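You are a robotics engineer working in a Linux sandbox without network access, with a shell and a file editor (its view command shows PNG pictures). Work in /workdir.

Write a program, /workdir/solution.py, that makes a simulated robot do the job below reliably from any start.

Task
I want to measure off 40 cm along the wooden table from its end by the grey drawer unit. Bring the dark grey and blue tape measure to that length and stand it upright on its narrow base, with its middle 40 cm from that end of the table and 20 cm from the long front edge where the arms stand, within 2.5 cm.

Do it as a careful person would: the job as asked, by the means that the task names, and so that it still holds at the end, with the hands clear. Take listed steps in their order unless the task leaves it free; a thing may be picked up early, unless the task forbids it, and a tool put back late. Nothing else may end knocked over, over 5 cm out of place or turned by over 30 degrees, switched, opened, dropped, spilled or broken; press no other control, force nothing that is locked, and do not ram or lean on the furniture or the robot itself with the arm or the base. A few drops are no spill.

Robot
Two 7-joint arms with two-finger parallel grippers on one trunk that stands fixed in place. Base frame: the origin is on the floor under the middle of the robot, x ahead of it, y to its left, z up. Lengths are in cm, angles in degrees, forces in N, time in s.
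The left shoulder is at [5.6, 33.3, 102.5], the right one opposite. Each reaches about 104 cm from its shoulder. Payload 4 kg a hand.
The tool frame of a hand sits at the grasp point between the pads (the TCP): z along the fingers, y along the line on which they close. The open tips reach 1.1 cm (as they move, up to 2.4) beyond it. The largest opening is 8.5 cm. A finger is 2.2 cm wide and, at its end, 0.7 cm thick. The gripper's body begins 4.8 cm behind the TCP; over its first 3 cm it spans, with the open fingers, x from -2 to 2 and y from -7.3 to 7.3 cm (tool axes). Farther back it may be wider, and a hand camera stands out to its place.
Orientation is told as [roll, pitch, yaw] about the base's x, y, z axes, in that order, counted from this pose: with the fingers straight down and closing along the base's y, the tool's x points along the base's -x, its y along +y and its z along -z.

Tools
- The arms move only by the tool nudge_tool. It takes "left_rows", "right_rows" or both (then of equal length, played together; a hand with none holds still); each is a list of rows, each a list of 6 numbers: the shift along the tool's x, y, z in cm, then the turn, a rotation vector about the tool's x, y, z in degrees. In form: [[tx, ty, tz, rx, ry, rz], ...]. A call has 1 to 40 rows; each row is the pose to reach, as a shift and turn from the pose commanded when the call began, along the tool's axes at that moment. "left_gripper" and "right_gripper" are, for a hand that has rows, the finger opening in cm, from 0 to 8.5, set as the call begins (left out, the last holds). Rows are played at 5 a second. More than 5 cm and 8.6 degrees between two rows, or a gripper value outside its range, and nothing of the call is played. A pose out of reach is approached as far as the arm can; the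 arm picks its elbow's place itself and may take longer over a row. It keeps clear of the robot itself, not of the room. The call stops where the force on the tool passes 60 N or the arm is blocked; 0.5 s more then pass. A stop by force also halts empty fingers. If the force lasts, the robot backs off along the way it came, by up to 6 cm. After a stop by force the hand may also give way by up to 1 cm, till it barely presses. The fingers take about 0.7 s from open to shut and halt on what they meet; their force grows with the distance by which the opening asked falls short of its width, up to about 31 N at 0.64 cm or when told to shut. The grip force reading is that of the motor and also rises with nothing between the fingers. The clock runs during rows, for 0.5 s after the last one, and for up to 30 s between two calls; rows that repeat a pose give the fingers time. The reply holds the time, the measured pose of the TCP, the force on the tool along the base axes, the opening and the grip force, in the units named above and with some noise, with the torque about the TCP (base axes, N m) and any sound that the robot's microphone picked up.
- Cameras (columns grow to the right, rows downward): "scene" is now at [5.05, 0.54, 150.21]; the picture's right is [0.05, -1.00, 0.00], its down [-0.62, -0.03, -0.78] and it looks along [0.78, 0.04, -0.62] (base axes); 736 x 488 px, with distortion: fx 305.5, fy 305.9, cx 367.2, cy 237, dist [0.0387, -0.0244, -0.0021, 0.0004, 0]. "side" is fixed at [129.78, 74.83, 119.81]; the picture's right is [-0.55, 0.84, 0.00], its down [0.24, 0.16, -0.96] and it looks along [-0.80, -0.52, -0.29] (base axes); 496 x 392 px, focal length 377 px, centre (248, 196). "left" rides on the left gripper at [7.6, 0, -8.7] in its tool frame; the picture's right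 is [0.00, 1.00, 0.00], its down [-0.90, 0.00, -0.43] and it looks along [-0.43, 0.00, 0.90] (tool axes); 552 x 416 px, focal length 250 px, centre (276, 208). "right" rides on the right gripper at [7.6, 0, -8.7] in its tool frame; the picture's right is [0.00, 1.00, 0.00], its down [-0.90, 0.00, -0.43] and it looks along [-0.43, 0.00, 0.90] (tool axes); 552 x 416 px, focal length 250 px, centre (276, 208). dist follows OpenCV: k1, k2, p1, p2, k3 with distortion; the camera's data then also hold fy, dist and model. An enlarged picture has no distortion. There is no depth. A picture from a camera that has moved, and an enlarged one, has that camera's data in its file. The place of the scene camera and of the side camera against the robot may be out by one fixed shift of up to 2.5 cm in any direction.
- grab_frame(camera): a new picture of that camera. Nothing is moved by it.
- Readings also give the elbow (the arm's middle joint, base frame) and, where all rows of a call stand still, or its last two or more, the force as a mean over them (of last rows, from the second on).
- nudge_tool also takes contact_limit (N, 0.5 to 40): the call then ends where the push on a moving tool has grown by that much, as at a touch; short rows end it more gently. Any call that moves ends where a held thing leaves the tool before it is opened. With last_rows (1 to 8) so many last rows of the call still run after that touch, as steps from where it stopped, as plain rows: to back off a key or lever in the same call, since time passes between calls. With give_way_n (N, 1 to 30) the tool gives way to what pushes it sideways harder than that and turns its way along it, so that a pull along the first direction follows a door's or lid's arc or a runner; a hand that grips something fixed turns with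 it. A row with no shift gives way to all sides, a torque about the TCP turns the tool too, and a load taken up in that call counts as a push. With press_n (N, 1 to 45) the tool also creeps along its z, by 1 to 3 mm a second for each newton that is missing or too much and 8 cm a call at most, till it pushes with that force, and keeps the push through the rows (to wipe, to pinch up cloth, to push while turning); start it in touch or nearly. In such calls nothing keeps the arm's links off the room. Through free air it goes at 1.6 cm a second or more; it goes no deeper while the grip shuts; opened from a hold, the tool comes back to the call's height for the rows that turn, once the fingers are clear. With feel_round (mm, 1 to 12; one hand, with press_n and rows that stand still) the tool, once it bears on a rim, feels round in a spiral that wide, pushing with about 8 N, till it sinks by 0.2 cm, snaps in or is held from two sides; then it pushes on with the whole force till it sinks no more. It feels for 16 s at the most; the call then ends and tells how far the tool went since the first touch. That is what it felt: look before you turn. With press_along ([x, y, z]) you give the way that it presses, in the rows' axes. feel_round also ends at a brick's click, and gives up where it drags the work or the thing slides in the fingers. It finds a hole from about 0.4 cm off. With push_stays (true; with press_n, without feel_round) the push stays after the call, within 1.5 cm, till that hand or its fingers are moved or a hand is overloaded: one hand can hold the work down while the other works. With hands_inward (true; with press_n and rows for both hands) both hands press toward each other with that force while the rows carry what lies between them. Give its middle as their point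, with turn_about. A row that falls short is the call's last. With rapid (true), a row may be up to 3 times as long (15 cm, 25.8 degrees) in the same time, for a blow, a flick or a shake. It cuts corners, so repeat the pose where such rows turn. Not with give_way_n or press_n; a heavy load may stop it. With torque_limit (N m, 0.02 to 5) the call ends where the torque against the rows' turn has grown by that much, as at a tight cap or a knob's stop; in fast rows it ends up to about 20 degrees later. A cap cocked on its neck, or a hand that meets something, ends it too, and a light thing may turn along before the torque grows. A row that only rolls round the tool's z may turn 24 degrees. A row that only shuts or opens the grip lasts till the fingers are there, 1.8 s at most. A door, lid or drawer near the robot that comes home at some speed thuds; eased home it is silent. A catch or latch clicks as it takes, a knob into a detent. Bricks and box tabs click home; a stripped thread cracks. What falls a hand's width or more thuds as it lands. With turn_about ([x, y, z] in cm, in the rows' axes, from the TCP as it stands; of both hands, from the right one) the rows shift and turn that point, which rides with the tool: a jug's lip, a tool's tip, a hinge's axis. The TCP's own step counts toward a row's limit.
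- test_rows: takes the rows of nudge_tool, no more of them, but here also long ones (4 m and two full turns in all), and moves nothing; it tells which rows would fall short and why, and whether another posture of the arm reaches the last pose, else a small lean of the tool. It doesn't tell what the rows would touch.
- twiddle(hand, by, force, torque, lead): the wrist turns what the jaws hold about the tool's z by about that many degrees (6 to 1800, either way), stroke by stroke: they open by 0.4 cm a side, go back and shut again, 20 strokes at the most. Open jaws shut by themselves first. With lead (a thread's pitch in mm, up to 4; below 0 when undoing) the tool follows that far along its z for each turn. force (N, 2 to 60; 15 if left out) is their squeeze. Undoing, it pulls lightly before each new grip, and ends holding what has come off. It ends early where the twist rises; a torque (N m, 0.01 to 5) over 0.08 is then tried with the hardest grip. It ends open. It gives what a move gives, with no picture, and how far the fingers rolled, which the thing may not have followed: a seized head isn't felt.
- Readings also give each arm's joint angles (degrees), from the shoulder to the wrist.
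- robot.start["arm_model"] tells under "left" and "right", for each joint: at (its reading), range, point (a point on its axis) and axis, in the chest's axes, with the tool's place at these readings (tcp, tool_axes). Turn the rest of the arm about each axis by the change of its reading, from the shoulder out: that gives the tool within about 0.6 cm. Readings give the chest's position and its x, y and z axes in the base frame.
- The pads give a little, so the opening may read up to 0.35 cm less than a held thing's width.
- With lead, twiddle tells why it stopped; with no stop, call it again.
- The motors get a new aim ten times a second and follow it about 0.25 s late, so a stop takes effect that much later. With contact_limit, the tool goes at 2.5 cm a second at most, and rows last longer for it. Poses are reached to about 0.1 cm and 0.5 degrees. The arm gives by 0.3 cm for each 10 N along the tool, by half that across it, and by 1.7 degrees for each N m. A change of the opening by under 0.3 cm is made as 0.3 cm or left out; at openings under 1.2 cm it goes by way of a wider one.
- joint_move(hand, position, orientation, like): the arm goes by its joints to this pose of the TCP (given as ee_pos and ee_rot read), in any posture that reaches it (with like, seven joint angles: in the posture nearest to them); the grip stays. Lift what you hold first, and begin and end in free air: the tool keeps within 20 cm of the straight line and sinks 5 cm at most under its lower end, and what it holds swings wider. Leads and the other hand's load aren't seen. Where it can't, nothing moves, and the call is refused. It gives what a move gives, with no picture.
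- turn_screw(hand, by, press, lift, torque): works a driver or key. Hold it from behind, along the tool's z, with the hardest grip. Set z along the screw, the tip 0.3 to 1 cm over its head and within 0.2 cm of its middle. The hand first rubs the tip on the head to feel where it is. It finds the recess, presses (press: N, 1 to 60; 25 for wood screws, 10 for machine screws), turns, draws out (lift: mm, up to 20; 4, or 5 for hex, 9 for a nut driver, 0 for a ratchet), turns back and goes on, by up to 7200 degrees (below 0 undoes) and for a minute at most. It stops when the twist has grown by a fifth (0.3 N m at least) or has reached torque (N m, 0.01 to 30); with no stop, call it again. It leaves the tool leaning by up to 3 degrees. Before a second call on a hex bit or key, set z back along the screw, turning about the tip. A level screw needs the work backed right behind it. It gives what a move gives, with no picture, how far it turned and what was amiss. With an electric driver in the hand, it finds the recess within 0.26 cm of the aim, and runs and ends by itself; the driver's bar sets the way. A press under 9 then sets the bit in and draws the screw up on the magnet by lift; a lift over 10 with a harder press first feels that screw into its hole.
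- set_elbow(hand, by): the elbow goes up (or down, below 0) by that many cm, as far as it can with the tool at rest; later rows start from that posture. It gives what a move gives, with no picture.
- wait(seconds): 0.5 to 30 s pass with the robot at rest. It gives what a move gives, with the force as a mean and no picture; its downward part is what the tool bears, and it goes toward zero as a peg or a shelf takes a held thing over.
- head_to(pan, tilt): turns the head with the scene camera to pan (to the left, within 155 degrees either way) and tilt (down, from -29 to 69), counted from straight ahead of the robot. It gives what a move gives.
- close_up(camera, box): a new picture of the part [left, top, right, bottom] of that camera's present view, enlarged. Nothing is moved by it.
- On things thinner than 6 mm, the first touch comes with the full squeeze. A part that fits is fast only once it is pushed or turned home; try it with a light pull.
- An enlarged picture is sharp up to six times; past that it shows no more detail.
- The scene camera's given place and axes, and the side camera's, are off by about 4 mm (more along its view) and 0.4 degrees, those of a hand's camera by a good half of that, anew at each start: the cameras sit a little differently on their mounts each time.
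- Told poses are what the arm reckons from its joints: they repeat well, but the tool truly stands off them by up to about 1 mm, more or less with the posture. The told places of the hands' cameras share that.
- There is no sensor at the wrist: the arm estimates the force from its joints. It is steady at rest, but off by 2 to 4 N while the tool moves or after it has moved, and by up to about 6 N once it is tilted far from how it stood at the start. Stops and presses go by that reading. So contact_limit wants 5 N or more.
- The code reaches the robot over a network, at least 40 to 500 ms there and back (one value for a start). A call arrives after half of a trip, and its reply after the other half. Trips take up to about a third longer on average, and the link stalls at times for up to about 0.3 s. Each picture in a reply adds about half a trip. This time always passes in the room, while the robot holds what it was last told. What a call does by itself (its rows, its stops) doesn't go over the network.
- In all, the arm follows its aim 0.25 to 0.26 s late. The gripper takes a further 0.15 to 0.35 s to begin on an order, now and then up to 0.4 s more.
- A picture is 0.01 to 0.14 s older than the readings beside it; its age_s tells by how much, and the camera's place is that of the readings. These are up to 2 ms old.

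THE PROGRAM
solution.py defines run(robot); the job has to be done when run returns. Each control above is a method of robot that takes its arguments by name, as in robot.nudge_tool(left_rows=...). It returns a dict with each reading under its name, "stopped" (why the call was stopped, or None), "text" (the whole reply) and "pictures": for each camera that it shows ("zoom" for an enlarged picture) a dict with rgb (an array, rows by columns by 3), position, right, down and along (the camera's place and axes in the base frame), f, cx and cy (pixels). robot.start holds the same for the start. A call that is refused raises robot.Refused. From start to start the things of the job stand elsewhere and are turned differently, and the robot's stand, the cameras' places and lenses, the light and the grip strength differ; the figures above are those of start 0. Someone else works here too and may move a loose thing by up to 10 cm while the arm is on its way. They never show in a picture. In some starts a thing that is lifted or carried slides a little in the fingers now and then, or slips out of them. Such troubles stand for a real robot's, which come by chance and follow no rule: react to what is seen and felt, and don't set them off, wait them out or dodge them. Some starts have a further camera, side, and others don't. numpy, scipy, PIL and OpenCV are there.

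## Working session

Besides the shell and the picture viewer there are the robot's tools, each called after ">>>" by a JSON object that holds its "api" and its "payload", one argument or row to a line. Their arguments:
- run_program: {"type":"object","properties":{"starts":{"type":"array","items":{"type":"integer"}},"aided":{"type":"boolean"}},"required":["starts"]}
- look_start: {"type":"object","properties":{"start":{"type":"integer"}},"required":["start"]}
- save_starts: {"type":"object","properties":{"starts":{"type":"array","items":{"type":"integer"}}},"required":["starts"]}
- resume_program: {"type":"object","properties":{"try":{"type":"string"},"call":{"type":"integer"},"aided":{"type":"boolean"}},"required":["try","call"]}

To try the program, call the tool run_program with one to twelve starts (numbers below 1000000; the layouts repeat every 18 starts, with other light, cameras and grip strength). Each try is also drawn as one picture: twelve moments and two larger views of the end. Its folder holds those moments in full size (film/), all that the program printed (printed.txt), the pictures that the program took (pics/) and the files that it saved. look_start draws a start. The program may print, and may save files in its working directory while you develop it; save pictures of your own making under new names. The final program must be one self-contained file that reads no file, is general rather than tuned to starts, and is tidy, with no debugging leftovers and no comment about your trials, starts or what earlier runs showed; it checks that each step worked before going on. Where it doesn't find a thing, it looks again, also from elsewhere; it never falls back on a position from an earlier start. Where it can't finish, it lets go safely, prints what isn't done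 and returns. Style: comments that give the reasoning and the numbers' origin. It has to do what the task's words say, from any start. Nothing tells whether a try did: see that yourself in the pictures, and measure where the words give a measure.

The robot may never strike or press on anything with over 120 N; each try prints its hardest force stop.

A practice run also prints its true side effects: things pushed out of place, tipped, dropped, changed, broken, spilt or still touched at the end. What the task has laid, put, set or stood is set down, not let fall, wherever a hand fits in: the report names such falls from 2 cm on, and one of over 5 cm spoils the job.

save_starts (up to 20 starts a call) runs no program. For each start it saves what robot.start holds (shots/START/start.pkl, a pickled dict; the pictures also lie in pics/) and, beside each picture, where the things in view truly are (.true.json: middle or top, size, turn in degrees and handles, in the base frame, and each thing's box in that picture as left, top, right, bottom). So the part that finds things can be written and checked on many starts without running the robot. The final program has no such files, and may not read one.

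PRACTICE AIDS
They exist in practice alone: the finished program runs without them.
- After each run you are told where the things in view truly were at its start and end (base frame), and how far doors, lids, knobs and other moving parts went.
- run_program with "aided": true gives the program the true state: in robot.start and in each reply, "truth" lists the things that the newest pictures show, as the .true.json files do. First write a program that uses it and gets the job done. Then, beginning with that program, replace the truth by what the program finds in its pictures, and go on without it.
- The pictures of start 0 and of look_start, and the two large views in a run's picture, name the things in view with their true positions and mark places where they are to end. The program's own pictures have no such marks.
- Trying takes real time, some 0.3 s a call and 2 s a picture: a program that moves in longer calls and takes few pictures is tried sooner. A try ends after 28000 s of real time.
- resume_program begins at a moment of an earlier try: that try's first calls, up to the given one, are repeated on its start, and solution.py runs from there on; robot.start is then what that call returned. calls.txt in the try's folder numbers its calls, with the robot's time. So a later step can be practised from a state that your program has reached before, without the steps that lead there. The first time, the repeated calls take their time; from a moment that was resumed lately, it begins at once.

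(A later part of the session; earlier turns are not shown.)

```bash
cd /workdir && ls -la . dev runs && wc -l dev/p1.py dev/p2.py dev/p3.py && cat dev/p1.py
```

```text
.:
total 84
drwxr-xr-x  7 agent agent  4096 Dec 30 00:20 .
drwxr-xr-x 22 root  root   4096 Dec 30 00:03 ..
drwxr-xr-x  2 agent agent  4096 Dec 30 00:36 dev
drwxr-xr-x  2 agent agent  4096 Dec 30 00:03 pics
drwxr-xr-x 11 agent agent  4096 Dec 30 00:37 runs
drwxr-xr-x 20 agent agent  4096 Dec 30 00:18 shots
-rw-r--r--  1 agent agent 55996 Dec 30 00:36 solution.py
drwxr-xr-x  3 agent agent  4096 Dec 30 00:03 start0

dev:
total 10720
drwxr-xr-x 2 agent agent    4096 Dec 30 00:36 .
drwxr-xr-x 7 agent agent    4096 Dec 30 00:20 ..
-rw-r--r-- 1 agent agent 1769838 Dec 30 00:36 a.png
-rw-r--r-- 1 agent agent     104 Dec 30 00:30 build.sh
-rw-r--r-- 1 agent agent     826 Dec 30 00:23 col.py
-rw-r--r-- 1 agent agent     927 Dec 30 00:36 dbg.py
-rw-r--r-- 1 agent agent     676 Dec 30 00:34 lg.py
-rw-r--r-- 1 agent agent    1389 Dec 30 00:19 lib0.py
-rw-r--r-- 1 agent agent 3048060 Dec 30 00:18 m0.png
-rw-r--r-- 1 agent agent 3001297 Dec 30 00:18 m1.png
-rw-r--r-- 1 agent agent 2959431 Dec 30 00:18 m2.png
-rw-r--r-- 1 agent agent     677 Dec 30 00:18 mont.py
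-rw-r--r-- 1 agent agent   14469 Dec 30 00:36 p1.py
-rw-r--r-- 1 agent agent   17013 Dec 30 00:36 p2.py
-rw-r--r-- 1 agent agent   23587 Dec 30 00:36 p3.py
-rw-r--r-- 1 agent agent     828 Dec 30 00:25 pads.py
-rw-r--r-- 1 agent agent    1191 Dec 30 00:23 shape.py
-rw-r--r-- 1 agent agent    3226 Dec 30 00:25 shape2.py
-rw-r--r-- 1 agent agent   55069 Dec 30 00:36 sol.py
-rw-r--r-- 1 agent agent     246 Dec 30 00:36 sum.py
-rw-r--r-- 1 agent agent     637 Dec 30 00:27 t1.py
-rw-r--r-- 1 agent agent     738 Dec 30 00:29 t2.py
-rw-r--r-- 1 agent agent    1061 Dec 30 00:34 t3.py
-rw-r--r-- 1 agent agent     127 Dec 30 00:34 t4.py
-rw-r--r-- 1 agent agent     236 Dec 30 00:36 t5.py

runs:
total 44
drwxr-xr-x 11 agent agent 4096 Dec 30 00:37 .
drwxr-xr-x  7 agent agent 4096 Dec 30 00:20 ..
drwxr-xr-x  4 agent agent 4096 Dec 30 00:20 002_start0
drwxr-xr-x  4 agent agent 4096 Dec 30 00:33 003_start0
drwxr-xr-x  4 agent agent 4096 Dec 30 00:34 003_start17
drwxr-xr-x  4 agent agent 4096 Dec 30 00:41 004_start1
drwxr-xr-x  4 agent agent 4096 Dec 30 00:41 004_start2
drwxr-xr-x  4 agent agent 4096 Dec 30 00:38 004_start3
drwxr-xr-x  4 agent agent 4096 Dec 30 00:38 004_start4
drwxr-xr-x  4 agent agent 4096 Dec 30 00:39 004_start5
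drwxr-xr-x  4 agent agent 4096 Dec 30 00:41 004_start6
  321 dev/p1.py
  338 dev/p2.py
  489 dev/p3.py
 1148 total
"""Stand the tape measure 40 cm from the table's drawer end, 20 cm from its front edge.

The head camera finds the table and the tape measure roughly. A hand camera then
measures the table's corner, from which the mark is laid off. The tape measure is
found by laying a drawing of it over enlarged pictures, and is carried low over the
table: in one go where one arm reaches both places, else by way of a spot that both
arms reach. After every move it is looked at again, and whatever is still amiss (it
was moved, it slipped, it fell over) is planned for anew.

Lengths are in cm and angles in degrees, in the robot's base frame unless noted.
"""
from collections import namedtuple
from itertools import product

import cv2
import numpy as np
from scipy.optimize import least_squares, minimize
from scipy.spatial.transform import Rotation
from scipy.stats import theilslopes

FROM_END, FROM_FRONT, TOLERANCE = 40.0, 20.0, 2.5  # as the task gives them
GOOD_ENOUGH = 1.2  # leaves half the tolerance for the error of measuring
DESK_HEIGHT = 75.0  # a usual desk; only aims the cameras until the top is measured
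OPEN = 8.5
UP = np.array([0.0, 0.0, 1.0])

Pose = namedtuple("Pose", "at axes")  # a place, and a frame's x, y, z axes as columns


class Setback(Exception):
    """A step did not work out; the job goes on from a fresh look."""


class GiveUp(Exception):
    """The job cannot be finished."""


# ---------------------------------------------------------------- geometry

def turn(axis, angle):
    return Rotation.from_rotvec(np.multiply(axis, angle), degrees=True).as_matrix()


def turn_between(a, b):
    """Rotation vector, in the frame a, that leads from the axes a to the axes b."""
    return Rotation.from_matrix(a.T @ b).as_rotvec(degrees=True)


def angle_between(a, b):
    return np.linalg.norm(turn_between(a, b))


def bearing(vector):
    return np.degrees(np.arctan2(vector[1], vector[0]))


def unit(vectors):
    return vectors / np.maximum(np.linalg.norm(vectors, axis=-1, keepdims=True), 1e-9)


def box(xs, ys, zs):
    return np.array(list(product(xs, ys, zs)), float)


def placed(points, pose):
    return points @ pose.axes.T + pose.at


def hand_axes(heading, tilt):
    """Tool axes with level jaws and the fingers tilted from plumb toward a heading.

    The camera sits on the heading's side, so a positive tilt keeps it on top,
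    away from the table.
    """
    heading, tilt = np.broadcast_arrays(np.radians(heading), np.radians(tilt))
    ahead = np.stack([np.cos(heading), np.sin(heading), 0 * heading], -1)
    cos, sin = np.cos(tilt)[..., None], np.sin(tilt)[..., None]
    x, z = ahead * cos + UP * sin, ahead * sin - UP * cos
    return np.stack([x, np.cross(z, x), z], -1)


# ---------------------------------------------------------------- pictures

class View:
    """A picture with its camera; `hand` holds solids that hide part of it."""

    def __init__(self, picture, shift=0.0, hand=(), scale=1.0):
        self.rgb = cv2.resize(np.asarray(picture["rgb"], np.float32), None, fx=scale,
                              fy=scale, interpolation=cv2.INTER_AREA)
        self.eye = np.asarray(picture["position"], float) + shift
        self.axes = np.array([picture[k] for k in ("right", "down", "along")], float)
        self.focal = scale * np.array([picture["f"], picture.get("fy", picture["f"])])
        self.centre = scale * np.array([picture["cx"], picture["cy"]]) - 0.5
        self.dist = picture.get("dist")
        self.seen = self.draw([(solid, 1) for solid in hand]) == 0

    def project(self, points):
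        local = (points - self.eye) @ self.axes.T
        flat = local[..., :2] / np.maximum(local[..., 2:], 0.5)
        if self.dist is not None:
            k1, k2, p1, p2, k3 = self.dist
            x, y = flat[..., 0], flat[..., 1]
            # The lens formula folds back far outside the picture, so it is capped there.
            r2 = np.minimum(x * x + y * y, 2.5)
            gain = 1 + r2 * (k1 + r2 * (k2 + r2 * k3))
            flat = np.stack([x * gain + 2 * p1 * x * y + p2 * (r2 + 2 * x * x),
                             y * gain + 2 * p2 * x * y + p1 * (r2 + 2 * y * y)], -1)
        return flat * self.focal + self.centre

    def on_level(self, pixel, height):
        """Where a pixel of a picture without distortion meets a level plane."""
        ray = np.append((pixel - self.centre) / self.focal, 1.0) @ self.axes
        return self.eye + ray * (height - self.eye[2]) / ray[2]

    def draw(self, solids):
        """Paint convex solids, given as (points, label), one over the other."""
        labels = np.zeros(self.rgb.shape[:2], np.uint8)
        for points, label in solids:
            outline = cv2.convexHull(np.round(self.project(points) * 16).astype(np.int32))
            cv2.fillConvexPoly(labels, outline, label, cv2.LINE_8, 4)
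        return labels

    def sample(self, points):
        """The colours at a grid of points in the room, and which of them are in sight."""
        pixels = np.clip(self.project(points), -9, 9999).astype(np.float32)
        seen = cv2.remap(self.seen.astype(np.uint8), pixels, None, cv2.INTER_NEAREST)
        rgb = cv2.remap(self.rgb, pixels, None, cv2.INTER_LINEAR, borderMode=cv2.BORDER_REPLICATE)
        return rgb, seen > 0


def ramp(values, low, high):
    return np.clip((values - low) / (high - low), 0, 1)


def warmth(rgb):
    """Red against blue: about 0.9 on the table, 0.35 on the floor, 0.1 on grey things."""
    return (rgb[..., 0] - rgb[..., 2]) / (rgb[..., 0] + rgb[..., 2] + 4)


def woodness(rgb):
    """0 to 1. A lamp's sheen pales the wood, but leaves it far more red than blue."""
    return np.maximum(ramp(warmth(rgb), 0.42, 0.68), ramp(rgb[..., 0] - rgb[..., 2], 85, 115))


def tape_colours(rgb):
    """How far each pixel is the case's dark grey, and how far its blue (0 to 1)."""
    rgb = cv2.GaussianBlur(rgb, (0, 0), 0.6)
    green, blue = rgb[..., 1], rgb[..., 2]
    not_wood = 1 - woodness(rgb)
    dim = not_wood * (1 - ramp(green, 110, 160))
    # Blue against green reads about 0.25 on the discs and 0 on the grey.
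    bluish = ramp((blue - green) / (blue + green + 10), 0.04, 0.16)
    return dim * (1 - bluish), not_wood * bluish


def best_near(cost, steps, precision=0.1):
    """Offsets that lower a cost most, sought in the given steps; also that cost."""
    count = len(steps)
    simplex = np.vstack([np.zeros(count), np.eye(count)])
    found = minimize(lambda v: cost(v * steps), np.zeros(count), method="Nelder-Mead",
                     options={"initial_simplex": simplex, "xatol": precision,
                              "fatol": np.inf, "maxfev": 300})
    return found.x * steps, found.fun


# ---------------------------------------------------------------- the gripper in its own camera

def hand_solids(tool, gap):
    """Generous solids round fingers and palm: the part of a picture to leave out."""
    half = gap / 2
    tip = 1.1 + 1.3 * np.sqrt(max(0.0, 1 - gap / OPEN))  # the tips advance as they shut
    solids = [box((-1.8, 1.8), (-4.5, 4.5), (-7.0, -5.0))]
    for side in (-1, 1):
        solids.append(box((-1.35, 1.35), side * (half + np.array([-0.2, 1.5])), (-3.0, tip + 0.3)))
        solids.append(np.vstack([box((-2.2, 2.2), side * (half + np.array([0.2, 3.4])), [tip - 3.4]),
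                                 box((-2.2, 2.2), (side * 0.5, side * 7.8), [-6.5])]))
    return [placed(solid, tool) for solid in solids]


def camera_offset(picture, tool):
    """How far a hand camera sits off its told place (tool axes), or None.

    The mount is out by a few mm, about as much as the open jaws clear the case's
    length. The open fingertips, whose size the robot's data give, show it when they
    are seen against bare wood.
    """
    view = View(picture)
    fingers, tips = [], []
    for side in (-1, 1):
        fingers.append(box((-1.1, 1.1), (side * 4.28, side * 4.93), (-2.6, 1.05)))
        fingers.append(box((-0.7, 0.7), (side * 4.9, side * 5.5), (-2.6, 0.25)))  # the pad's backing
        tips.append(box((-1.6, 1.9), (side * 3.4, side * 5.6), (0.2, 2.2)))
    around = view.draw([(placed(tip, tool), 1) for tip in tips]) > 0
    # A stricter test than elsewhere, as the pads' faces mirror the wood, though dimly.
    rgb = view.rgb[around]
    redness = (rgb[:, 0] - rgb[:, 2]) / max(np.percentile(rgb[:, 0] - rgb[:, 2], 80), 1.0)
    finger = 1 - np.minimum(ramp(warmth(rgb), 0.55, 0.8), ramp(redness, 0.25, 0.45))

    def mismatch(offset):
        moved = Pose(tool.at - tool.axes @ offset, tool.axes)
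        drawn = view.draw([(placed(solid, moved), 1) for solid in fingers])
        return np.abs(drawn[around] - finger).mean()

    first, _ = best_near(mismatch, np.full(3, 0.3))
    more, rest = best_near(lambda step: mismatch(first + step), np.full(3, 0.1))
    print('DBG offset', (first + more).round(2), round(rest, 3))
    return first + more if rest < 0.08 else None


# ---------------------------------------------------------------- the tape measure

# Its own frame: x along the base toward the hook, y along the reel's axle, z up, from
# the middle of the case. All sizes are read off enlarged pictures of it.
TAPE_SIZE = np.array([7.2, 3.2, 6.7])
GREY, BLUE, PLATE = 1, 2, 3
# The ways in which it can rest: upright, on either face, on either end.
RESTS = [np.eye(3)] + [turn(axis, angle) for axis in np.eye(3)[:2] for angle in (90, -90)]
SURE = 0.62  # least share of a drawing's full score that counts as a find


def slab(outline, ys):
    return np.array([(x, y, z) for y in ys for x, z in outline])


def oval(rx, rz, count):
    angles = np.linspace(0, 2 * np.pi, count, endpoint=False)
    return np.column_stack([rx * np.cos(angles), rz * np.sin(angles)])


CASE = slab([(3.25, -3.35), (3.55, -3.0), (3.6, -1.0), (3.45, 0.7), (3.0, 1.95), (2.2, 2.75),
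             (1.1, 3.25), (0.0, 3.35), (-1.1, 3.15), (-2.2, 2.5), (-2.95, 1.55), (-3.35, 0.4),
             (-3.45, -1.0), (-3.4, -3.0), (-3.1, -3.35)], (-1.55, 1.55))
DISCS = [slab(oval(2.65, 2.65, 18), (side * 1.6, side * 1.95)) for side in (-1, 1)]
# The label on one disc and the mirror-like belt clip on the other have no telling colour.
PLATES = [box((-2.0, 2.0), [-2.0], (-1.1, 1.3)), box((-1.1, 1.1), [2.1], (-2.1, 2.4))]
BUTTON_WAY = unit(np.array([0.65, 0.0, 0.76]))
BUTTON = np.array([BUTTON_WAY * out + np.cross(BUTTON_WAY, (0, 1, 0)) * a * size + (0, b * size, 0)
                   for out, size in ((3.5, 1.0), (3.95, 0.7)) for a, b in oval(1.1, 0.9, 8)])


def is_upright(tape):
    return tape.axes[2, 2] > 0.9


def rest_height(axes):
    """Height of the case's middle over the table when it rests with these axes."""
    return np.abs(axes[2]) @ TAPE_SIZE / 2


class TapeFit:
    """Scores drawings of the tape measure against one picture."""

    def __init__(self, view):
        self.view = view
        grey, blue = tape_colours(view.rgb)
        other = 1 - grey - blue
        # What a pixel earns under each label. Blue counts double, as it alone tells
        # the case from other dark things and shows which way it is turned.
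        self.gains = {GREY: grey - other - 0.5 * blue, BLUE: 2 * blue - other - 0.5 * grey,
                      PLATE: 0.5 - 1.5 * blue}
        self.gains = {k: (gain * view.seen).astype(np.float32) for k, gain in self.gains.items()}
        self.full = {GREY: 1.0, BLUE: 2.0, PLATE: 0.5}

    def draw(self, tape):
        eye = (self.view.eye - tape.at) @ tape.axes
        solids = [(DISCS[0], BLUE), (DISCS[1], BLUE), (BUTTON, BLUE), (CASE, GREY)]
        if abs(eye[1]) > 2.1:
            near = int(eye[1] > 0)
            solids += [(DISCS[near], BLUE), (PLATES[near], PLATE)]
        if eye @ BUTTON_WAY > 3.5:
            solids.append((BUTTON, BLUE))
        return self.view.draw([(placed(points, tape), label) for points, label in solids])

    def score(self, tape):
        labels = self.draw(tape)
        return sum(gain[labels == label].sum() for label, gain in self.gains.items())

    def quality(self, tape):
        """The score as a share of what a perfect match would earn."""
        labels = self.draw(tape)
        in_sight = labels[self.view.seen]
        if np.count_nonzero(in_sight) < 0.3 * max(np.count_nonzero(labels), 100):
            return 0.0
        return self.score(tape) / sum(full * np.sum(in_sight == k) for k, full in self.full.items())

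    def slide(self, tape):
        """Slide a drawing over the whole picture: its best score and the pose there."""
        labels = self.draw(tape)
        left, top, width, height = cv2.boundingRect(labels)
        if not width:
            return -np.inf, tape
        patch = labels[top:top + height, left:left + width]
        scores = sum(cv2.matchTemplate(gain, (patch == label).astype(np.float32), cv2.TM_CCORR)
                     for label, gain in self.gains.items())
        _, best, _, corner = cv2.minMaxLoc(scores)
        pixel = self.view.project(tape.at) + corner - (left, top)
        return best, Pose(self.view.on_level(pixel, tape.at[2]), tape.axes)

    def settle(self, tape, shifts, axis=None):
        """The best pose nearby, shifting along two directions and turning about an axis."""
        def moved(v):
            axes = tape.axes if axis is None else turn(axis, v[2]) @ tape.axes
            return Pose(tape.at + v[:2] @ shifts, axes)

        for steps in np.array([(0.5, 0.5, 8.0), (0.2, 0.2, 3.0)])[:, :2 if axis is None else 3]:
            tape = moved(best_near(lambda v: -self.score(moved(v)), steps)[0])
        return tape

    def on_table(self, near, height):
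        """The pose at rest on the table that fits best, or None if none fits well."""
        def candidates(spot, step):
            turned = [turn(UP, yaw) @ rest for rest in RESTS for yaw in range(0, 360, step)]
            found = [self.slide(Pose(np.append(spot[:2], height + rest_height(axes)), axes))
                     for axes in turned]
            return [tape for _, tape in sorted(found, key=lambda pair: -pair[0])]

        # The first round finds the place, so that the second draws in true perspective.
        shortlist = candidates(candidates(near, 45)[0].at, 15)[:8]
        tape = max((self.settle(tape, np.eye(3)[:2], UP) for tape in shortlist), key=self.score)
        print('DBG fit', tape.at.round(2), 'up', tape.axes[2].round(1), 'yaw', round(bearing(tape.axes[:, 0]), 1), 'q', round(self.quality(tape), 2))
        return tape if self.quality(tape) > SURE else None
```

```bash
cd /workdir && cat dev/p2.py
```

```text
# ---------------------------------------------------------------- the table

class Table:
    """The top's frame: from the front corner at the drawer end, along and inward."""

    def __init__(self, corner, yaw, hand):
        self.corner = np.asarray(corner, float)
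        self.height = self.corner[2]
        self.yaw = yaw  # bearing of the inward direction
        self.hand = hand  # 1 where `along` runs to the robot's left, else -1
        self.inward, leftward, _ = turn(UP, yaw).T
        self.along = hand * leftward

    def point(self, along, depth, above=0.0):
        return (self.corner + np.multiply.outer(along, self.along)
                + np.multiply.outer(depth, self.inward) + np.multiply.outer(above, UP))

    def measure(self, points):
        """Distances of points from the drawer end and from the front edge."""
        return (points - self.corner) @ self.along, (points - self.corner) @ self.inward


class Plan:
    """Pictures laid out on a level plane in front of the robot, as seen from above."""

    CELL = 0.5
    ORIGIN = np.array([20.0, -150.0])  # the grid covers all that the arms reach, and more

    def __init__(self, views, height):
        cells = np.stack(np.meshgrid(np.arange(280), np.arange(600), indexing="ij"), -1)
        self.points = np.dstack([self.ORIGIN + cells * self.CELL, np.full(cells.shape[:2], height)])
        self.rgb = np.zeros(self.points.shape, np.float32)
        self.seen = np.zeros(cells.shape[:2], bool)
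        for view in views:
            rgb, seen = view.sample(self.points)
            self.rgb[seen] = rgb[seen]
            self.seen |= seen
        self.wood = (woodness(self.rgb) > 0.5) & self.seen

    def window(self, size):
        return (int(size / self.CELL) | 1,) * 2

    def lookup(self, grid, points):
        cells = np.round((points[..., :2] - self.ORIGIN) / self.CELL).astype(int)
        cells = np.clip(cells, 0, np.array(grid.shape[:2]) - 1)
        return grid[cells[..., 0], cells[..., 1]]

    def rough_table(self):
        """The table to within a few cm, with its corner at the drawer end; or None."""
        wood = cv2.morphologyEx(self.wood.astype(np.uint8), cv2.MORPH_OPEN, np.ones(self.window(4)))
        count, labels, stats, _ = cv2.connectedComponentsWithStats(wood)
        if count < 2 or stats[1:, cv2.CC_STAT_AREA].max() * self.CELL ** 2 < 1500:
            return None
        top = labels == 1 + np.argmax(stats[1:, cv2.CC_STAT_AREA])
        columns = np.flatnonzero(top.any(0))
        front = self.points[top.argmax(0)[columns], columns]
        # Medians, because the legs stick out of the front edge in such a plan.
        slope, start = theilslopes(front[:, 0], front[:, 1], method="joint")[:2]
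        edge = Table((start, 0, front[0, 2]), -np.degrees(np.arctan(slope)), 1)
        along, depth = edge.measure(self.points[top])
        rows = [along[np.abs(depth - d) < 1] for d in range(6, 26, 2)]
        if not all(len(row) for row in rows):
            return None
        ends = {1: np.median([row.min() for row in rows]), -1: np.median([row.max() for row in rows])}
        tables = [Table(edge.point(end, 0), edge.yaw, hand) for hand, end in ends.items()]
        return min(tables, key=self.warmth_beyond)

    def warmth_beyond(self, table):
        """The colour just past a table end: the grey drawer unit reads lowest."""
        patch = table.point(*np.meshgrid(np.arange(-35.0, -10), np.arange(30.0, 70)))
        seen = self.lookup(self.seen, patch)
        print('DBG beyond', table.hand, seen.mean().round(2), np.median(warmth(self.lookup(self.rgb, patch))[seen]).round(2), table.corner.round(1), round(table.yaw, 1))
        return np.median(warmth(self.lookup(self.rgb, patch))[seen]) if seen.any() else np.inf

    def tape_like_spots(self, table, count):
        """Places on the table with something small, dark and partly blue, likeliest first."""
        grey, blue = (colour * self.seen for colour in tape_colours(self.rgb))
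        blue = blue * (self.rgb[..., 1] < 1.5 * self.rgb[..., 0] + 5)  # its blue is no teal
        thing = np.minimum(cv2.blur(grey + blue, self.window(5)), 0.7)
        crowd = cv2.blur((self.seen & ~self.wood).astype(np.float32), self.window(17))
        score = thing - crowd + np.minimum(3 * cv2.blur(blue, self.window(5)), 0.5)
        along, depth = table.measure(self.points)
        score[(along < 0) | (depth < 0) | (depth > 50) | (crowd > 0.7)] = 0
        spots = []
        while len(spots) < count and score.max() > 0.25:
            spots.append(self.points[np.unravel_index(score.argmax(), score.shape)])
            print('DBG spot', spots[-1], score.max().round(2))
            score[np.linalg.norm(self.points - spots[-1], axis=-1) < 8] = 0
        return spots

    def room(self, table, ignore):
        """Each cell's distance from the things on the table, but for one at `ignore`."""
        along, depth = table.measure(self.points)
        # The head camera may be out by 2.5 cm, so the top's border is left out. The
        # tape measure covers 5 cm round its middle and some more from a slanted view.
        things = (self.seen & ~self.wood & (along > 5) & (depth > 5)
                  & (np.linalg.norm(self.points[..., :2] - ignore[:2], axis=-1) > 9))
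        things = cv2.morphologyEx(things.astype(np.uint8), cv2.MORPH_OPEN, np.ones((2, 2)))
        return cv2.distanceTransform(1 - things, cv2.DIST_L2, 5) * self.CELL


def edge_points(view, table, front):
    """Points where the wood ends toward the front (or the drawer end), on the table's plane."""
    across = np.arange(-12.0, 12.0, 0.05)
    lengthwise = np.arange(6.0, 60.0 if front else 30.0, 0.5)
    a, b = np.meshgrid(across, lengthwise)
    grid = table.point(b, a) if front else table.point(a, b)
    rgb, seen = view.sample(grid)
    wood = woodness(rgb) * seen
    # A step is judged over 1 cm to either side, all of which must be in sight.
    side = 20
    step = cv2.filter2D(wood, -1, np.r_[-np.ones(side), 0, np.ones(side)][None] / side)
    step *= cv2.erode(seen.astype(np.uint8), np.ones((1, 2 * side + 1)))
    rows = np.flatnonzero(step.max(1) > 0.6)
    return grid[rows, step.argmax(1)[rows]]


def fit_corner(views, rough):
    """The table from views of both edges, or None.

    The views are taken from over the top, where an edge's outline is the top's own
    rim and not the board's lower side. Seen from several places, the outlines only
    agree at the top's true height.
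    """
    sets = [(view.eye, front, edge_points(view, rough, front))
            for view in views for front in (True, False)]
    sets = [entry for entry in sets if len(entry[2]) >= 10]
    print('DBG sets', [(f, len(p)) for _, f, p in sets])
    fronts = sum(front for _, front, _ in sets)
    if min(fronts, len(sets) - fronts) < 2:
        return None

    def misses(v):
        table = Table(v[:3], v[3], rough.hand)
        return [table.measure(eye + (points - eye) * (v[2] - eye[2]) / (rough.height - eye[2]))[int(front)]
                for eye, front, points in sets]

    v = np.append(rough.corner, rough.yaw)
    for scale in (1.0, 0.15):
        v = least_squares(lambda v: np.concatenate(misses(v)), v, loss="cauchy", f_scale=scale).x
    print('DBG corner', v.round(2).tolist(), [float(np.median(np.abs(miss)).round(2)) for miss in misses(v)])
    if max(np.median(np.abs(miss)) for miss in misses(v)) > 0.4:
        return None
    return Table(v[:3], v[3], rough.hand)


# ---------------------------------------------------------------- the arms

def zyz(frames):
    """Angles of the turns about z, y and z that give these frames (middle one positive)."""
    return np.degrees(np.stack([np.arctan2(frames[..., 1, 2], frames[..., 0, 2]),
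                                np.arccos(np.clip(frames[..., 2, 2], -1, 1)),
                                np.arctan2(frames[..., 2, 1], -frames[..., 2, 0])], -1))


def wrap(angles):
    return (angles + 180) % 360 - 180


class Kinematics:
    """An arm as ball, hinge and ball, to judge poses and choose a posture for them."""

    SWIVELS = np.array([0, -15, 15, -30, 30, -45, 45, -60, 60])  # the elbow, from straight up

    def __init__(self, model, chest):
        points = placed(np.array(model["point"]), chest)
        self.shoulder = points[1]
        self.upper = np.linalg.norm(points[3] - points[1])
        self.fore = np.linalg.norm(points[5] - points[3])
        self.hand = np.linalg.norm(placed(np.array(model["tcp"]), chest) - points[5])
        self.low, self.high = np.array(model["range"], float).T
        # With all joints at zero the arm points up and its joints turn about z and y
        # by turns. Following them out gives each one's sense and the tool's mounting.
        frame, self.senses = np.eye(3), np.zeros(7)
        for i, (axis, angle) in enumerate(zip(model["axis"], model["at"])):
            own = np.eye(3)[1 if i % 2 else 2]
            self.senses[i] = np.sign(np.dot(axis, frame @ own))
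            frame = frame @ turn(own, self.senses[i] * angle)
        self.mount = frame.T @ np.array(model["tool_axes"]).T

    def postures(self, pose):
        """Joint angles for poses, for each swivel and both wrist bends, and their strain."""
        span = (pose.at - self.hand * pose.axes[..., 2] - self.shoulder)[..., None, :]
        reach = np.linalg.norm(span, axis=-1, keepdims=True)
        line = span / reach
        level = unit(np.cross(UP, line))
        swivels = np.radians(self.SWIVELS)[:, None]
        outward = np.cos(swivels) * np.cross(line, level) + np.sin(swivels) * level
        cos = np.clip((self.upper ** 2 + reach ** 2 - self.fore ** 2) / (2 * self.upper * reach), -1, 0.9999)
        upper = cos * line + np.sqrt(1 - cos ** 2) * outward
        fore = unit(span - self.upper * upper)
        hinge = unit(np.cross(outward, line))
        upper_axes, fore_axes = (np.stack([np.cross(hinge, z), hinge, z], -1) for z in (upper, fore))
        elbow = np.degrees(np.arccos(np.clip((upper * fore).sum(-1, keepdims=True), -1, 1)))
        wrist = zyz(np.swapaxes(fore_axes, -1, -2) @ (pose.axes @ self.mount.T)[..., None, :, :])
        joints = np.concatenate([np.concatenate([zyz(upper_axes), elbow, bend], -1)
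                                 for bend in (wrist, wrap(wrist * (1, -1, 1) + (180, 0, 180)))], -2)
        joints = joints * self.senses
        spare = np.minimum(joints - self.low, self.high - joints)
        # Strain grows near a joint's end, with the arm nearly straight, with the elbow
        # swung out, and with a straight wrist, where small moves spin the forearm.
        slack = self.upper + self.fore - reach[..., 0]
        strain = ((1 - ramp(spare, 0, 35)) ** 2).sum(-1) * 3 + 3 * (1 - ramp(slack, 0, 6)) ** 2
        strain += (np.tile(self.SWIVELS, 2) / 60) ** 2 + (1 - ramp(np.abs(joints[..., 5]), 5, 25))
        strain += (joints[..., 4] / 180) ** 2
        return joints, np.where((spare.min(-1) > 8) & (slack > 1.5), strain, np.inf)

    def strain(self, pose):
        """About 0 for an easy pose, 3 for an awkward one, infinite out of reach."""
        return self.postures(pose)[1].min(-1)

    def posture(self, pose):
        joints, strain = self.postures(pose)
        return joints[strain.argmin()]


LEVEL_HAND = np.diag([-1.0, 1.0, -1.0])  # the tool's axes at roll, pitch and yaw zero


class Arm:
    """One arm with its gripper and camera."""

    def __init__(self, robot, name, readings):
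        self.robot, self.name, self.readings = robot, name, readings
        chest = Pose(np.array(readings["chest position"]), np.array(readings["chest axes"]).T)
        self.model = Kinematics(robot.start["arm_model"][name], chest)
        self.camera_offset = None
        self.start_pose = self.pose

    @property
    def pose(self):
        turned = Rotation.from_euler("xyz", self.readings[self.name + "_ee_rot"], degrees=True)
        return Pose(np.array(self.readings[self.name + "_ee_pos"]), turned.as_matrix() @ LEVEL_HAND)

    @property
    def gap(self):
        return self.readings[self.name + "_finger_gap"]

    def row(self, pose):
        now = self.pose
        return np.append((pose.at - now.at) @ now.axes, turn_between(now.axes, pose.axes))

    def can_follow(self, poses):
        """Whether straight moves through these poses stay in reach."""
        rows = [self.row(pose).tolist() for pose in poses]
        text = self.robot.test_rows(**{self.name + "_rows": rows})["text"]
        if "short" in text: print('DBG', text)
        return "short" not in text

    def play(self, rows, gap=None, **options):
        """Play rows; gives the reason if they were stopped."""
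        if gap is not None:
            options[self.name + "_gripper"] = float(gap)
        self.readings.update(self.robot.nudge_tool(**{self.name + "_rows": rows}, **options))
        print('DBG play', self.name, len(rows), self.pose.at.round(2), 'gap', self.gap, 'F', self.readings[self.name + '_force'], 'q', np.round(self.readings[self.name + '_joint angles']).astype(int), self.readings["stopped"] or '')
        return self.readings["stopped"]

    def glide(self, pose, step=3.0, **options):
        """Go straight to a pose, `step` cm a row; gives the reason if it was stopped."""
        row = self.row(pose)
        length, angle = np.linalg.norm(row[:3]), np.linalg.norm(row[3:])
        count = int(np.clip(np.ceil(max(length / step, angle / (2.5 * min(step, 3.0)))), 1, 40))
        return self.play(np.outer(np.arange(1, count + 1) / count, row).tolist(), **options)

    def reach(self, pose, step=3.0, **options):
        """Glide through free air, and make sure of having arrived."""
        stopped = self.glide(pose, step, **options)
        if stopped or not self.is_at(pose):
            raise Setback(f"the {self.name} hand did not get through ({stopped or 'out of reach'})")

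    def is_at(self, pose, within=0.8):
        now = self.pose
        return np.linalg.norm(now.at - pose.at) < within and angle_between(now.axes, pose.axes) < 4 * within

    def rise(self, height):
        now = self.pose
        if now.at[2] < height - 0.5:
            self.glide(Pose(np.append(now.at[:2], height), now.axes))

    def travel(self, pose):
        """Go by the joints, which also brings the arm into a good posture."""
        angles = Rotation.from_matrix(pose.axes @ LEVEL_HAND).as_euler("xyz", degrees=True)
        try:
            self.readings.update(self.robot.joint_move(
                hand=self.name, position=pose.at.tolist(), orientation=angles.tolist(),
                like=self.model.posture(pose).tolist()))
            print('DBG travel', self.name, pose.at.round(1), self.model.posture(pose).round(), self.readings[self.name + '_joint angles'], self.readings["stopped"] or '', self.readings['time'])
        except self.robot.Refused as refusal:
            print('DBG refused', refusal)
            if not self.can_follow([pose]):
                raise Setback(f"the {self.name} hand finds no way ({refusal})")
        if not self.is_at(pose):
            self.reach(pose)

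    def set_gap(self, gap):
        """Open or shut the jaws; the still rows give them the second they need."""
        return self.play([[0.0] * 6] * 5, gap)

    def wait(self, seconds):
        self.readings.update(self.robot.wait(seconds=seconds))

    def park(self):
        """Out beside the shoulder: clear of the table, the other arm and the head's view."""
        side = np.sign(self.model.shoulder[1])
        pose = Pose(self.model.shoulder + (29, side * 27, 5), hand_axes(side * 30, 5))
        if not self.is_at(pose):
            self.travel(pose)

    def view(self, picture, scale=1.0):
        tool = self.pose
        shift = 0.0 if self.camera_offset is None else tool.axes @ self.camera_offset
        return View(picture, shift, hand_solids(tool, self.gap), scale)

    def picture(self):
        return self.robot.grab_frame(camera=self.name)["pictures"][self.name]

    def close_view(self, spot, radius):
        """An enlarged view of what lies within a radius of a spot."""
        lens = self.robot.start["pictures"][self.name]
        then, now = self.start_pose, self.pose
        # The spot as it would have lain before the camera at the start.
        as_then = placed((spot - now.at) @ now.axes, then)
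        return self.view(close_up(self.robot, self.name, View(lens), as_then, radius), CLOSE_SCALE)


CLOSE_SCALE = 0.35  # enlarged pictures are shrunk again: less grain, and quicker to fit


def close_up(robot, camera, view, spot, radius):
    """An enlarged picture round a spot, given the camera's present plain view."""
    size = np.array(view.rgb.shape[1::-1])
    half = radius * view.focal[0] / np.linalg.norm(spot - view.eye) * size / size[1]
    half = np.minimum(half, size / 2)
    middle = np.clip(view.project(spot), half, size - half)
    frame = np.round(np.append(middle - half, middle + half)).astype(int).tolist()
    return robot.close_up(camera=camera, box=frame)["pictures"]["zoom"]
```

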